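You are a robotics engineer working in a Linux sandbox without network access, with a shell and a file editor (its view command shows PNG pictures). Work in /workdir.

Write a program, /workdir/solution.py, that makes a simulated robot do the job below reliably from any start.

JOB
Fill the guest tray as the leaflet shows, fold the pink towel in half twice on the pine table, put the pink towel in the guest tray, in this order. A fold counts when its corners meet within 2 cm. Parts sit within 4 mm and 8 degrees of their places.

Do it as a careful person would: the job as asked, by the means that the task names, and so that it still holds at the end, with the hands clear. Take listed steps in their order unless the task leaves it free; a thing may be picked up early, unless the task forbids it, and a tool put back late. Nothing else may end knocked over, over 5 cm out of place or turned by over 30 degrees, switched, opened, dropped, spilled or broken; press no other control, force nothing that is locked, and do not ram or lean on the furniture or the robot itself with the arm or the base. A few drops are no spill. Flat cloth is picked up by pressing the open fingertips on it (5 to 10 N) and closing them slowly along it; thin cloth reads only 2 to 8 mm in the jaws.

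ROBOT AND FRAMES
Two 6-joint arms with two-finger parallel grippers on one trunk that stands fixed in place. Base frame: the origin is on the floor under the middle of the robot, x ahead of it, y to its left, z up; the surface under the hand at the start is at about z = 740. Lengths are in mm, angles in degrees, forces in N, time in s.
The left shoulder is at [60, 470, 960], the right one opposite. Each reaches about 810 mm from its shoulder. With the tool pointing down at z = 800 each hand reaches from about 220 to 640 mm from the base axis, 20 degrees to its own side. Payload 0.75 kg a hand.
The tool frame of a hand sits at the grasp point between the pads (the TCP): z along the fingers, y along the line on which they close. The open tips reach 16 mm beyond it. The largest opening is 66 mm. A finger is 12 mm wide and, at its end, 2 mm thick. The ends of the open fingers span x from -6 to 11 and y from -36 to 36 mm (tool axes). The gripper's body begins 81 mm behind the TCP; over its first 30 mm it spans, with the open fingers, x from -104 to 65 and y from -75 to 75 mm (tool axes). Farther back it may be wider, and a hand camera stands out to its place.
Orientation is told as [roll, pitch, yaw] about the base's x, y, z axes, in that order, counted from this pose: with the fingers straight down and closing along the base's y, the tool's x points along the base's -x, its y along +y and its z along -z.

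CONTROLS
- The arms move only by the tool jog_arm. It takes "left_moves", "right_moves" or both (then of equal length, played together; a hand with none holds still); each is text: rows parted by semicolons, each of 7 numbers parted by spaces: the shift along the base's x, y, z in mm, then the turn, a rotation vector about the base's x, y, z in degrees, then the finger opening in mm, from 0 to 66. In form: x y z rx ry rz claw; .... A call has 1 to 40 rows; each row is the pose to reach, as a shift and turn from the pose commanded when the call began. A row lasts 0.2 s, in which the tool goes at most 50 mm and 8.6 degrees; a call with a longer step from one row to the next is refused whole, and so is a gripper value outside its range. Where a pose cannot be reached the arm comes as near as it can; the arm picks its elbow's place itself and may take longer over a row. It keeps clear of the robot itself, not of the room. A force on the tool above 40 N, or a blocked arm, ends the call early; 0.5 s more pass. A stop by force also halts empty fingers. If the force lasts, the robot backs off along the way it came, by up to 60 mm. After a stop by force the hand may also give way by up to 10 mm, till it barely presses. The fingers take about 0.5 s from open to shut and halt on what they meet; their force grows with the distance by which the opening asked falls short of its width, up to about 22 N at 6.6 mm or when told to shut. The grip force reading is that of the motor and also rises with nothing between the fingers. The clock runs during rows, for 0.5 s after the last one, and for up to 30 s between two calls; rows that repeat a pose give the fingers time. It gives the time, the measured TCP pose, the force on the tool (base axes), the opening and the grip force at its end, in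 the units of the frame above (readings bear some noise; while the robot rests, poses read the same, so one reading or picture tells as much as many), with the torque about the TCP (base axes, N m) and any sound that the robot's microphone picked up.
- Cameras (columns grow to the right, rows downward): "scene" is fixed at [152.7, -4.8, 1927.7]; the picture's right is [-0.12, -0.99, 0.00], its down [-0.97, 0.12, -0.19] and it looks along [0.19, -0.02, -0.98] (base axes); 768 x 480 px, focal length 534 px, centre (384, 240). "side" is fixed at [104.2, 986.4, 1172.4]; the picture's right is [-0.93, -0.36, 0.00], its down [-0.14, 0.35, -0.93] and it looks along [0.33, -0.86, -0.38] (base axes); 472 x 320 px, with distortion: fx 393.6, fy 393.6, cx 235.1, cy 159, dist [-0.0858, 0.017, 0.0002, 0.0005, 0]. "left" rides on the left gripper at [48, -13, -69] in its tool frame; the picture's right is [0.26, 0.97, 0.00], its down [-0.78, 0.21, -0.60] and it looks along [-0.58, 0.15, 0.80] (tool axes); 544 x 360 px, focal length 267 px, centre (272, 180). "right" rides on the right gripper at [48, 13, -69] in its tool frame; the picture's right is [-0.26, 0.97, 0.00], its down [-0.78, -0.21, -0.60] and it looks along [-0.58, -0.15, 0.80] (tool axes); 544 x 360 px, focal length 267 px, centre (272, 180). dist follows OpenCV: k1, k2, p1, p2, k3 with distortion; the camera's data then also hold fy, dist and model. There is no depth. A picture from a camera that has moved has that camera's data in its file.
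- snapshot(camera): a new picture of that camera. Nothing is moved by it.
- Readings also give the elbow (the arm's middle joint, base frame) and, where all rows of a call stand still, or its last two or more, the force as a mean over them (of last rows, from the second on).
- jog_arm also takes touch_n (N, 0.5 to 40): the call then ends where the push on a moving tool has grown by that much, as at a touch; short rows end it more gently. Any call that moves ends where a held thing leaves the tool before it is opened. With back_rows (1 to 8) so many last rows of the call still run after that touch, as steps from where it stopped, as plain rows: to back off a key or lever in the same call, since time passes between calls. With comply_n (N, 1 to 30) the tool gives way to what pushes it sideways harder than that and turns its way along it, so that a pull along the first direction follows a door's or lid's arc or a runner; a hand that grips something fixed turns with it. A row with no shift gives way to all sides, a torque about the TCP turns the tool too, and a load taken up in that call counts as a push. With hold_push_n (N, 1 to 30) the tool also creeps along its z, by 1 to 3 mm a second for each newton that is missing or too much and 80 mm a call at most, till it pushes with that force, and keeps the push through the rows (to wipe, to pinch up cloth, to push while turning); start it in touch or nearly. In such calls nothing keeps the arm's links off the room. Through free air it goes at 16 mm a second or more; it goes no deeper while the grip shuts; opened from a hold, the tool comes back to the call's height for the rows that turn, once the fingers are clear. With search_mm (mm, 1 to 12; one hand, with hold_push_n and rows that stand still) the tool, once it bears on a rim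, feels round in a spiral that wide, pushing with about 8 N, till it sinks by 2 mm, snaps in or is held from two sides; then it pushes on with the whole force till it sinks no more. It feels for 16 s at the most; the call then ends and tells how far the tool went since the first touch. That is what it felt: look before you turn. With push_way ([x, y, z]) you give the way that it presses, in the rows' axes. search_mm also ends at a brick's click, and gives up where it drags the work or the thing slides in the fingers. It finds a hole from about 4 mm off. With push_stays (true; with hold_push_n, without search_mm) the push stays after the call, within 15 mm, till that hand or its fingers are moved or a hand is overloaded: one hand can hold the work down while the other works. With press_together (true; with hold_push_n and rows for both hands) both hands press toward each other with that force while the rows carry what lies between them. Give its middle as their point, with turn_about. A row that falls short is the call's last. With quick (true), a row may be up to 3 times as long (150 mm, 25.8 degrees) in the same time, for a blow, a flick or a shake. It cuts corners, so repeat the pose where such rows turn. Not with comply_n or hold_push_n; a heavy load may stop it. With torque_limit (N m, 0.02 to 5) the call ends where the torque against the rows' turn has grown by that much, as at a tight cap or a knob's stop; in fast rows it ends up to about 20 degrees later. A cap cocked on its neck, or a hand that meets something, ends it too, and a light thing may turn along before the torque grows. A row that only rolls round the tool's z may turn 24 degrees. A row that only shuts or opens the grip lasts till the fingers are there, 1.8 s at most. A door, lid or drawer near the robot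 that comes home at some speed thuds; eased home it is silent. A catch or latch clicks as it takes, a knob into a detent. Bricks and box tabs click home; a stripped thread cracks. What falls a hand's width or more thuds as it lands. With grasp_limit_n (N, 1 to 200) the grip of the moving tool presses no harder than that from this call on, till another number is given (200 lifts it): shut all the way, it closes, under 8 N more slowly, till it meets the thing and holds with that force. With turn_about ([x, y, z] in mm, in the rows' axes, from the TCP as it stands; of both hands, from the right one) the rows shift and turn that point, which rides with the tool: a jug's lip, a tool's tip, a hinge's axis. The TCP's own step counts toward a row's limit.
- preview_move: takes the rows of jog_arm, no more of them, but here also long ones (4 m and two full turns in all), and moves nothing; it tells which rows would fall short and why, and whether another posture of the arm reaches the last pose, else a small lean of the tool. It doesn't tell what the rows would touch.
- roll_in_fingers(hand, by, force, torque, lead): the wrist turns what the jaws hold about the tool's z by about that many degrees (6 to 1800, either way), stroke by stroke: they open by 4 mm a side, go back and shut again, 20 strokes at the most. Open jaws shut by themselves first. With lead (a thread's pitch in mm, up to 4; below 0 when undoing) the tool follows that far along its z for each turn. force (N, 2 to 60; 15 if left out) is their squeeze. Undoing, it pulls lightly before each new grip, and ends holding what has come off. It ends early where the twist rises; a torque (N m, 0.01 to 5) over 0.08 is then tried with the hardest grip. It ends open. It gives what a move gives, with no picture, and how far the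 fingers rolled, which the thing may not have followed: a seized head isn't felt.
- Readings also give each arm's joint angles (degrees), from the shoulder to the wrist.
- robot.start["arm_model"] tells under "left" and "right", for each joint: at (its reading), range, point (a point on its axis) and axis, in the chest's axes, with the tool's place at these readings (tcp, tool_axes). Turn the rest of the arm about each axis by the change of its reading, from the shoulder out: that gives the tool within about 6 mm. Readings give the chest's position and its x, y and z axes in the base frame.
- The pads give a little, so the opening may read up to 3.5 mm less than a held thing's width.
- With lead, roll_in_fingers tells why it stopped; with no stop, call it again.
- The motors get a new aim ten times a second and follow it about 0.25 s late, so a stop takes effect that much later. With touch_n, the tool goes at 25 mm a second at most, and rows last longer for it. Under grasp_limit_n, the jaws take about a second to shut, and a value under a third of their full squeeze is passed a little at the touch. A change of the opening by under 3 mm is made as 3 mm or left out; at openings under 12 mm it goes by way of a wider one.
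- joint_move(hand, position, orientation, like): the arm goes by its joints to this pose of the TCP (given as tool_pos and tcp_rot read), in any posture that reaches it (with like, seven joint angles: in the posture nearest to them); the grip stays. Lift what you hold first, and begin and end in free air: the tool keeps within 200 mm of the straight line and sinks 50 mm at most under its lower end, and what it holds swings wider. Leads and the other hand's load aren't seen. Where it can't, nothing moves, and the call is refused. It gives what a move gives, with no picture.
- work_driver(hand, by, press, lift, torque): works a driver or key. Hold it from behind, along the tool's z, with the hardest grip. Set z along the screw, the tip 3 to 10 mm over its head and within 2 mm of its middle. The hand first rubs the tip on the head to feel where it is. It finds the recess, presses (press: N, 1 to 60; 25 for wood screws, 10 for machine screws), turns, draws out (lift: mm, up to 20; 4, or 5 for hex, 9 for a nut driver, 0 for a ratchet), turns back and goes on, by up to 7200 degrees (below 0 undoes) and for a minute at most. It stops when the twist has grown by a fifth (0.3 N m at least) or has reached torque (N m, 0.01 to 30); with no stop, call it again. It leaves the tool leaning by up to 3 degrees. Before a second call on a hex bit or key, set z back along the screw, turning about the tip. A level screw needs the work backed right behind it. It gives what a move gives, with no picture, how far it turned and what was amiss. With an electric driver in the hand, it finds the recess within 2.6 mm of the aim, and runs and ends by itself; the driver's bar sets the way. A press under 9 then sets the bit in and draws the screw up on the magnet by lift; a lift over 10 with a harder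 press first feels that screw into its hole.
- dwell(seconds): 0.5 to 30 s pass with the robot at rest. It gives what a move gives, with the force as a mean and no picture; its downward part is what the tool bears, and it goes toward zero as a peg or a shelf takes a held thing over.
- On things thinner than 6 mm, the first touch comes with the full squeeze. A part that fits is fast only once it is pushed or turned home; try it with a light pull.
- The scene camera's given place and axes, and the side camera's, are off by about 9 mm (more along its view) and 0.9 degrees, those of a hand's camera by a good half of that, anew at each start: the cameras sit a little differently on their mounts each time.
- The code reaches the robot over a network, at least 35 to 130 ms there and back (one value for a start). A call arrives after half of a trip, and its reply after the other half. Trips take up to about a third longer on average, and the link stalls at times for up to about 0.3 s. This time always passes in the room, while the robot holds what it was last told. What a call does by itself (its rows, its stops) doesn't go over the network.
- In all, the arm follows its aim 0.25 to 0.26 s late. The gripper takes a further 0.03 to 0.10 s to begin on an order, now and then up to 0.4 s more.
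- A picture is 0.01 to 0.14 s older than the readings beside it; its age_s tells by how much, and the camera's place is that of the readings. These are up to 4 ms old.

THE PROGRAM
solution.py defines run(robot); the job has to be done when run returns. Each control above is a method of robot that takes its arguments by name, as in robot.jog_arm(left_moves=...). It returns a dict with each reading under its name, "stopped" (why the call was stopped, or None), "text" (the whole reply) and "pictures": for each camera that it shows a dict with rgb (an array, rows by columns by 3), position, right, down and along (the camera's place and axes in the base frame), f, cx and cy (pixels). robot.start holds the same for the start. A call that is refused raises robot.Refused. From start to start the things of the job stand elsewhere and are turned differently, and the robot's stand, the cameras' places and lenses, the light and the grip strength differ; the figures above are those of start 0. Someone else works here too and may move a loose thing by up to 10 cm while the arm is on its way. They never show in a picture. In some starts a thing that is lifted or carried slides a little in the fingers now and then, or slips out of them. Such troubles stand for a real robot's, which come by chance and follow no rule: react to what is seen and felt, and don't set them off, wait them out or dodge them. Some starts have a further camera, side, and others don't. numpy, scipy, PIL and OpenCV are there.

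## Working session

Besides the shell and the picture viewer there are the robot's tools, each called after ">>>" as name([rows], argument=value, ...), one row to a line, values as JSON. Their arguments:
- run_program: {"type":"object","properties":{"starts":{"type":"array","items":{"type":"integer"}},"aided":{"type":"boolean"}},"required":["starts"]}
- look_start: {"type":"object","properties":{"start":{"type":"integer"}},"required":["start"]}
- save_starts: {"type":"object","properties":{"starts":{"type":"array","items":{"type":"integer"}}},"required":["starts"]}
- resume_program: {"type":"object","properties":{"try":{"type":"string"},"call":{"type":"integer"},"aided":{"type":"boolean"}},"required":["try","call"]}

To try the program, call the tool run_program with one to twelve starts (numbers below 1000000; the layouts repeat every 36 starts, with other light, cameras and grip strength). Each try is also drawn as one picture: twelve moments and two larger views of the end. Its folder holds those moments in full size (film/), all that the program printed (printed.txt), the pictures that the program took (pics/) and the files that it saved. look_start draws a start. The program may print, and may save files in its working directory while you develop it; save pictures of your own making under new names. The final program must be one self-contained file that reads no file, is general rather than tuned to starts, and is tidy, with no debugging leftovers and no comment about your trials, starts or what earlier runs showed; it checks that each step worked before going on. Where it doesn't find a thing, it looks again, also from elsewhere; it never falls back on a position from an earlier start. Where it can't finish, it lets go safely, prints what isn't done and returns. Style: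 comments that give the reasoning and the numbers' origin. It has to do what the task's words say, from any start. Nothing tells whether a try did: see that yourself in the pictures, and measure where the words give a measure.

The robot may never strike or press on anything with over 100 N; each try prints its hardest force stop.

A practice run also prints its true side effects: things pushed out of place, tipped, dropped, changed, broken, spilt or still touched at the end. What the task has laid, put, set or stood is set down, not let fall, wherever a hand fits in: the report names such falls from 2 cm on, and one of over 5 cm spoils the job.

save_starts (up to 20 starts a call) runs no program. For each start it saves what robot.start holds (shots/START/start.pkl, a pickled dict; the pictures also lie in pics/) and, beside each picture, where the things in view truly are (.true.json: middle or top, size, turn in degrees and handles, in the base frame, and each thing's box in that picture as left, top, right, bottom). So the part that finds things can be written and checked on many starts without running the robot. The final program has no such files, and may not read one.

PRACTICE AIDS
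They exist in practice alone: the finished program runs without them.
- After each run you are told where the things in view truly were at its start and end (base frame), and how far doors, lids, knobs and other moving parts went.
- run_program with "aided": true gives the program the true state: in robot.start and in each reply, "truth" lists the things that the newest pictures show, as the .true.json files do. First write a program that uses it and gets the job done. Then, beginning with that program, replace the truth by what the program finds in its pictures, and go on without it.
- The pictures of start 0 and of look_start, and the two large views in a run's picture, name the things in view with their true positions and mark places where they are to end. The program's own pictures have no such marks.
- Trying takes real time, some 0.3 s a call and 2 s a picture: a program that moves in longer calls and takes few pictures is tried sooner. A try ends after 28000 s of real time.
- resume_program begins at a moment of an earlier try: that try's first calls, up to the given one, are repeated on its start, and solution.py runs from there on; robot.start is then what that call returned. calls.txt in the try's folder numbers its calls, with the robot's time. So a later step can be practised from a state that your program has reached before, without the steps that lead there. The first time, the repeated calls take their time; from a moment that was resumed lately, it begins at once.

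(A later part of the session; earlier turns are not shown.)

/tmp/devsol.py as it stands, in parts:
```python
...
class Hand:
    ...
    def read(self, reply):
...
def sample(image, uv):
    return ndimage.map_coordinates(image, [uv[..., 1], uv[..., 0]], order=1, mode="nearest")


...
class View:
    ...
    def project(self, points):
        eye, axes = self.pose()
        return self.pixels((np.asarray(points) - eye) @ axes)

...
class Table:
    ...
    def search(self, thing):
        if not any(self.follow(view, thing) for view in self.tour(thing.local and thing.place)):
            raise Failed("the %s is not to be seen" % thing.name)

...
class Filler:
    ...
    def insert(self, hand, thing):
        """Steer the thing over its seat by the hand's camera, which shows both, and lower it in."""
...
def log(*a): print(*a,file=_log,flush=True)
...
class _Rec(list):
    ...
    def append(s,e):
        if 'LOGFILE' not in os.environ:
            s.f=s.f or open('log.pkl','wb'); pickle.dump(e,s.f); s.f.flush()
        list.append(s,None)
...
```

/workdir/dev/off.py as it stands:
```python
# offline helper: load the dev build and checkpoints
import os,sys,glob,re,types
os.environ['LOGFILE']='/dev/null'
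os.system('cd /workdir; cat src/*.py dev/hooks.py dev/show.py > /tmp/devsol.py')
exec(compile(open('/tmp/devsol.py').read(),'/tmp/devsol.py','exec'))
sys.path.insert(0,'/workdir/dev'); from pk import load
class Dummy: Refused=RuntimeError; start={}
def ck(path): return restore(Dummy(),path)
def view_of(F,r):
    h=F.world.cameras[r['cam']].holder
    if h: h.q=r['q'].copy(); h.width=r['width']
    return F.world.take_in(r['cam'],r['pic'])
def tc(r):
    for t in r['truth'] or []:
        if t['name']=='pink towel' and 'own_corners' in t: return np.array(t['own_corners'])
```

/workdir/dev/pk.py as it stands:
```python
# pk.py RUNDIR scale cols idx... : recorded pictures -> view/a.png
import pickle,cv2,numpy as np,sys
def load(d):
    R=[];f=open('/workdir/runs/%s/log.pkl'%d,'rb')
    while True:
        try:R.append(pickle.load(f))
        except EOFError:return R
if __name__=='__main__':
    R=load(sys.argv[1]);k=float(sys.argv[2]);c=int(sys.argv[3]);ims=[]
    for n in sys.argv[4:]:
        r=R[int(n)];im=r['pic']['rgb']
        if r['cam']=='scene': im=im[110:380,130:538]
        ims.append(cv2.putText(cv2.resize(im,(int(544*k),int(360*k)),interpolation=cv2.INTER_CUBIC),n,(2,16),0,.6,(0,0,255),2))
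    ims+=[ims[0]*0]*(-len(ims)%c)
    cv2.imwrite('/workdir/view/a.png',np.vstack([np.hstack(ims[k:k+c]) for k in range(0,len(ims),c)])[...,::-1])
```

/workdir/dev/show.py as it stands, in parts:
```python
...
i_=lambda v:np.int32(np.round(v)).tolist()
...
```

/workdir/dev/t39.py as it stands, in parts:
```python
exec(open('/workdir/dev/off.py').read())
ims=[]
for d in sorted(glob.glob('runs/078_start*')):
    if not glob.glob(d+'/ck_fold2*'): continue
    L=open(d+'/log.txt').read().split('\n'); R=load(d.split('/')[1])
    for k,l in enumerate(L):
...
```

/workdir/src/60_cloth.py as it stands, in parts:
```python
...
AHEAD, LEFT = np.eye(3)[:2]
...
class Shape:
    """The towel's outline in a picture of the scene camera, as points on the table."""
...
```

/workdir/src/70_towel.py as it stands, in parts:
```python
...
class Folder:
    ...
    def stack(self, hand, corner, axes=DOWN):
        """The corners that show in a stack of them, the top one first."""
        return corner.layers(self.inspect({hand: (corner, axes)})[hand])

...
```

View /workdir/runs/079_start29/film.png

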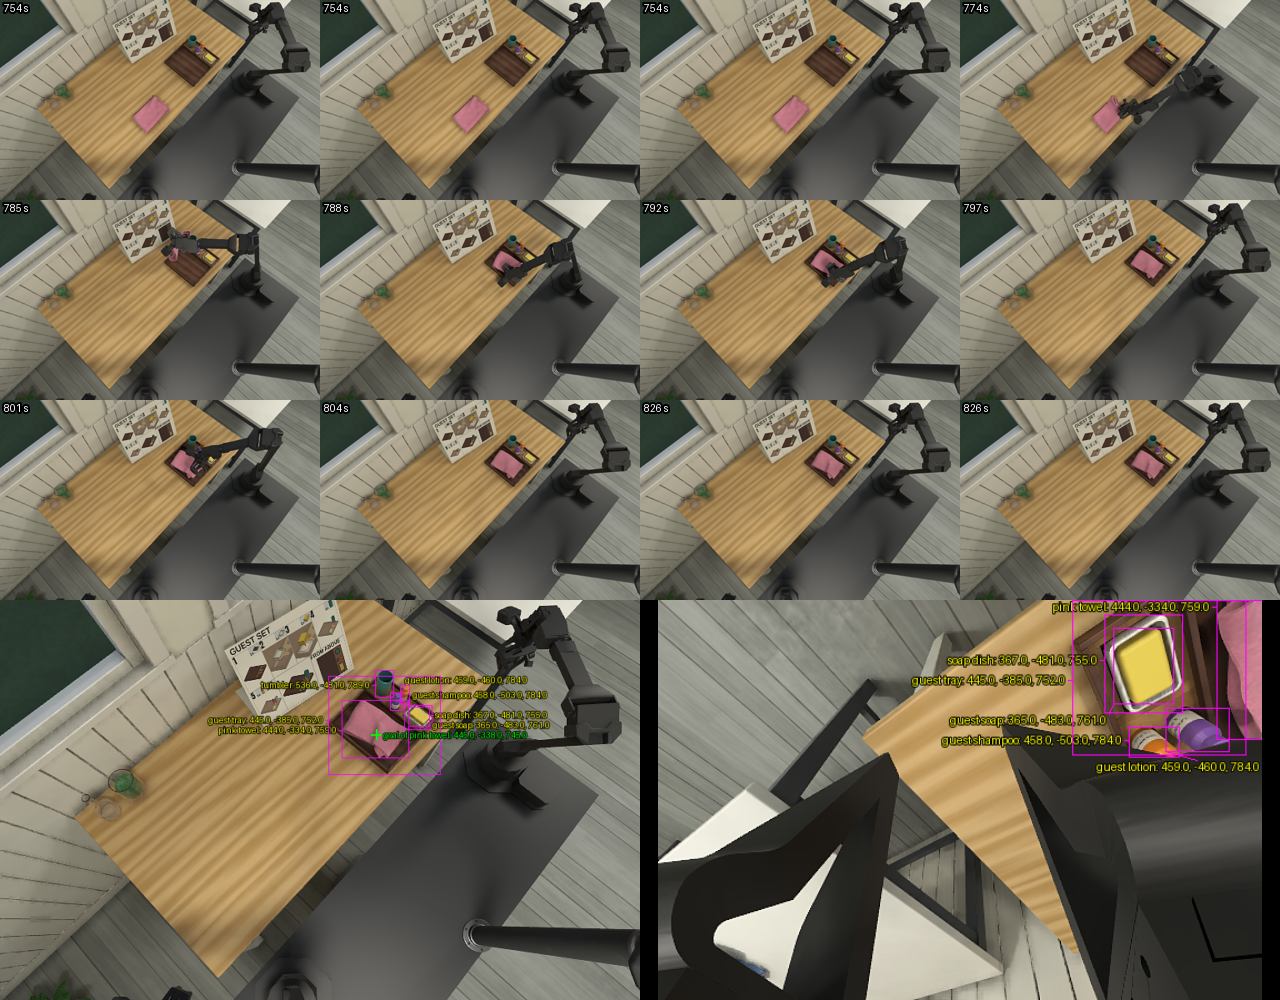

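```bash
cd /workdir; python3 - <<'E'
import sys; sys.path.insert(0,'/workdir/dev')
from pk import load
import cv2,numpy as np
R=load('079_start29'); g=lambda im:np.uint8(255*(im/255.)**.75)
a=[g(R[k]['pic']['rgb']) for k in (3,6,9)]
b=[cv2.resize(g(R[k]['pic']['rgb'][70:250,400:672]),(544,360),interpolation=cv2.INTER_CUBIC) for k in (4,5,8)]
cv2.imwrite('view/a.png',np.vstack([np.hstack(a),np.hstack(b)])[...,::-1])
E
```

```text
(no output)
```

View /workdir/view/a.png

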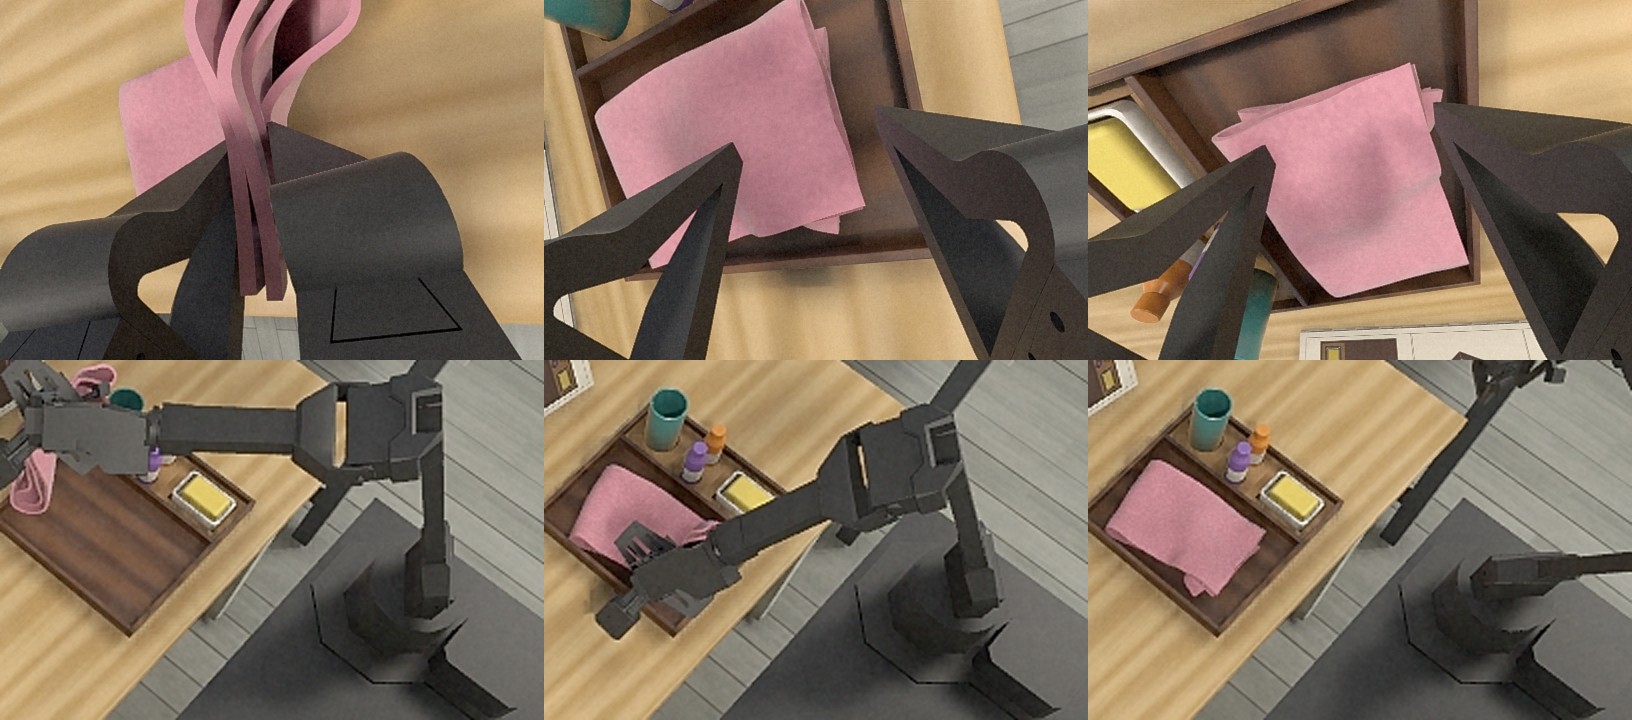

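```bash
cd /workdir; cat > dev/t40.py <<'E'
exec(open('/workdir/dev/off.py').read())
ims=[]
for d in sorted(glob.glob('runs/078_start*')):
    if not glob.glob(d+'/ck_fold2*'): continue
    L=open(d+'/log.txt').read().split('\n'); R=load(d.split('/')[1])
    for k,l in enumerate(L):
        if l.startswith('TRIAL'): tr=l
        if l.startswith('  hang'): hang=l; hp=L[k-1]
        if l.startswith('  laid'):
            j=[j for j in range(k,len(L)) if L[j].startswith('  after')]
            if not j: continue
            j=j[0]; F=ck(glob.glob(d+'/ck_fold2*')[0]); r=R[int([m for m in L[:j] if m.startswith('LOOK')][-1].split()[1])]; v=view_of(F,r); sh=Shape(v)
            o=sh.outline; near=[o[(abs(o[:,1]-y)<6)][:,0].min() for y in (o[:,1].min()+45,o[:,1].max()-30)]; far=[o[(abs(o[:,1]-y)<6)][:,0].max() for y in (o[:,1].min()+45,o[:,1].max()-30)]
            hold=re.search(r'R \[\s*(\d+)',L[k-1])[1]
            print(d[-3:],re.search("'tilt': (\d+), 'mid': (\d+).*'aside': (\d+)",tr).groups(),'near',i_(near),'far',i_(far),'y',i_([o[:,1].min(),o[:,1].max()]),'tcp',hold,l[6:].replace(', ',','),'=>',L[j].split(']')[-1])
            P=F.home+[60,100,10]+np.arange(-130,130)[:,None,None]*AHEAD+np.arange(-150,150)[:,None]*LEFT; uv=v.project(P)
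            ims.append(cv2.putText(np.uint8(np.stack([sample(np.float32(v.rgb[...,c]),uv) for c in range(3)],-1)).copy(),d[-3:]+' '+tr.split("'aside': ")[1][:2],(2,14),0,.55,(255,0,0),2))
c=5; ims+=[ims[0]*0]*(-len(ims)%c)
cv2.imwrite('/workdir/view/a.png',np.vstack([np.hstack(ims[k:k+c]) for k in range(0,len(ims),c)])[...,::-1])
E
python3 dev/t40.py
```

```text
100 ('32', '30', '48') near [313, 291] far [459, 445] y [-6, 227] tcp 355  8.9  [319,29,34] [[6,6,15],[9,6,34],[1,15,32]] max 15 =>  max 15
100 ('32', '12', '62') near [323, 312] far [469, 465] y [-39, 190] tcp 369  9.6  [366,0,22] [[-22,18,17],[-33,27,26],[-45,47,46]] max 65 =>  max 25
103 ('32', '30', '48') near [325, 294] far [460, 442] y [-6, 232] tcp 356  8.4  [328,34,30] [[5,3,17],[15,4,37],[4,11,27]] max 16 =>  max 17
106 ('44', '30', '62') near [307, 300] far [457, 458] y [-17, 211] tcp 369  8.0  [325,4,16] [[1,8,19],[14,22,41],[-11,30,49]] max 32 =>  max 30
106 ('32', '30', '62') near [318, 301] far [466, 461] y [-3, 226] tcp 372  8.5  [327,9,19] [[6,1,13],[21,18,41],[-6,31,45]] max 32 =>  max 29
106 ('32', '30', '62') near [321, 295] far [466, 457] y [-22, 204] tcp 367  10.2  [337,13,39] [[-7,13,10],[1,14,19],[-21,26,37]] max 33 =>  max 28
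115 ('32', '12', '48') near [325, 291] far [467, 443] y [-23, 210] tcp 356  10.2  [346,20,27] [[4,13,42],[-15,19,43],[-10,25,41]] max 27 =>  max 41
118 ('44', '12', '48') near [321, 292] far [459, 444] y [-8, 213] tcp 354  8.5  [323,29,31] [[2,4,15],[-9,4,27],[-10,11,36]] max 15 =>  max 12
118 ('32', '12', '48') near [321, 313] far [454, 464] y [-29, 198] tcp 354  9.0  [327,32,43] [[1,3,8],[-1,4,18],[-6,8,20]] max 10 =>  max 25
118 ('44', '30', '62') near [312, 344] far [460, 469] y [-15, 226] tcp 366  12.8  [316,28,24] [[-2,3,21],[0,8,31],[-9,23,19]] max 25 =>  max 31
124 ('32', '30', '62') near [310, 300] far [450, 449] y [-1, 232] tcp 369  7.9  [327,22,19] [[4,-2,13],[-12,8,34],[-2,21,31]] max 24 =>  max 17
124 ('32', '30', '62') near [314, 313] far [451, 459] y [-20, 223] tcp 368  8.1  [327,20,7] [[8,1,22],[-7,3,29],[-6,28,52]] max 30 =>  max 37
130 ('32', '12', '48') near [316, 311] far [452, 461] y [-20, 212] tcp 357  8.4  [340,16,17] [[-7,6,0],[-17,5,9],[2,24,42]] max 27 =>  max 27/workdir/dev/t40.py:15: SyntaxWarning: invalid escape sequence '\d'
  print(d[-3:],re.search("'tilt': (\d+), 'mid': (\d+).*'aside': (\d+)",tr).groups(),'near',i_(near),'far',i_(far),'y',i_([o[:,1].min(),o[:,1].max()]),'tcp',hold,l[6:].replace(', ',','),'=>',L[j].split(']')[-1])
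```

View /workdir/view/a.png

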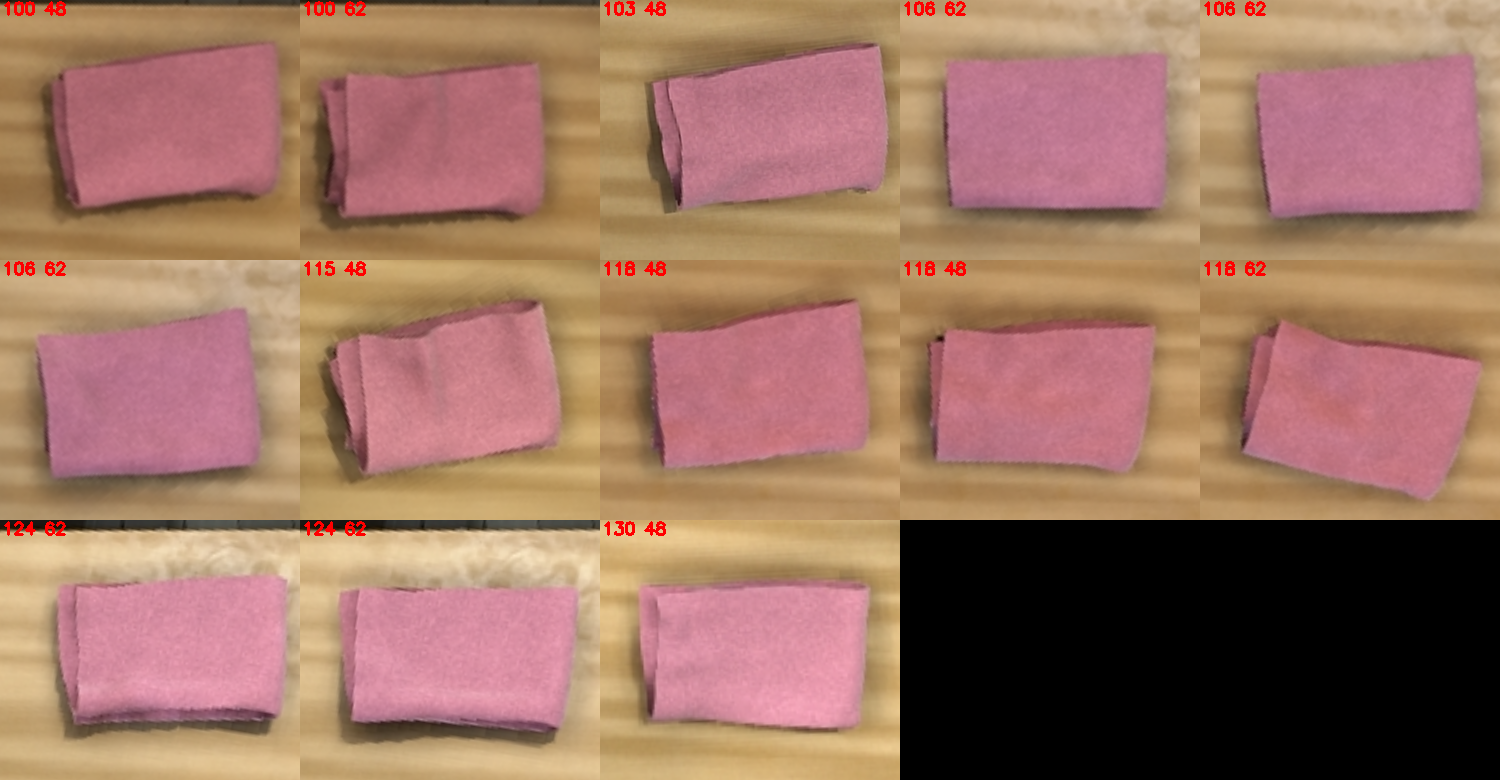

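```bash
cd /workdir; wc -l src/*.py; cat dev/main.py
```

```text
   353 src/10_motion.py
    74 src/20_shapes.py
   499 src/30_vision.py
   172 src/40_table.py
   410 src/50_parts.py
   159 src/60_cloth.py
   597 src/70_towel.py
    23 src/80_run.py
  2287 total
LIMIT=1250
_step=Folder.step
def _lim(self,shape):
    if self.rig.time>LIMIT and self.folds==0 and shape.area<0.7*LENGTH*WIDTH: raise RuntimeError('time')
    _step(self,shape)
Folder.step=_lim
@guarded
def run(robot):
    T=Table(robot); T.side='side' in robot.start['pictures']
    T.survey(); F=Filler(T); F.fill(); checkpoint('filled',T); log('FILLED',T.rig.time)
    Folder(T).work(); show(T,'DONE'); F.fill(); print('done',T.rig.time)
```

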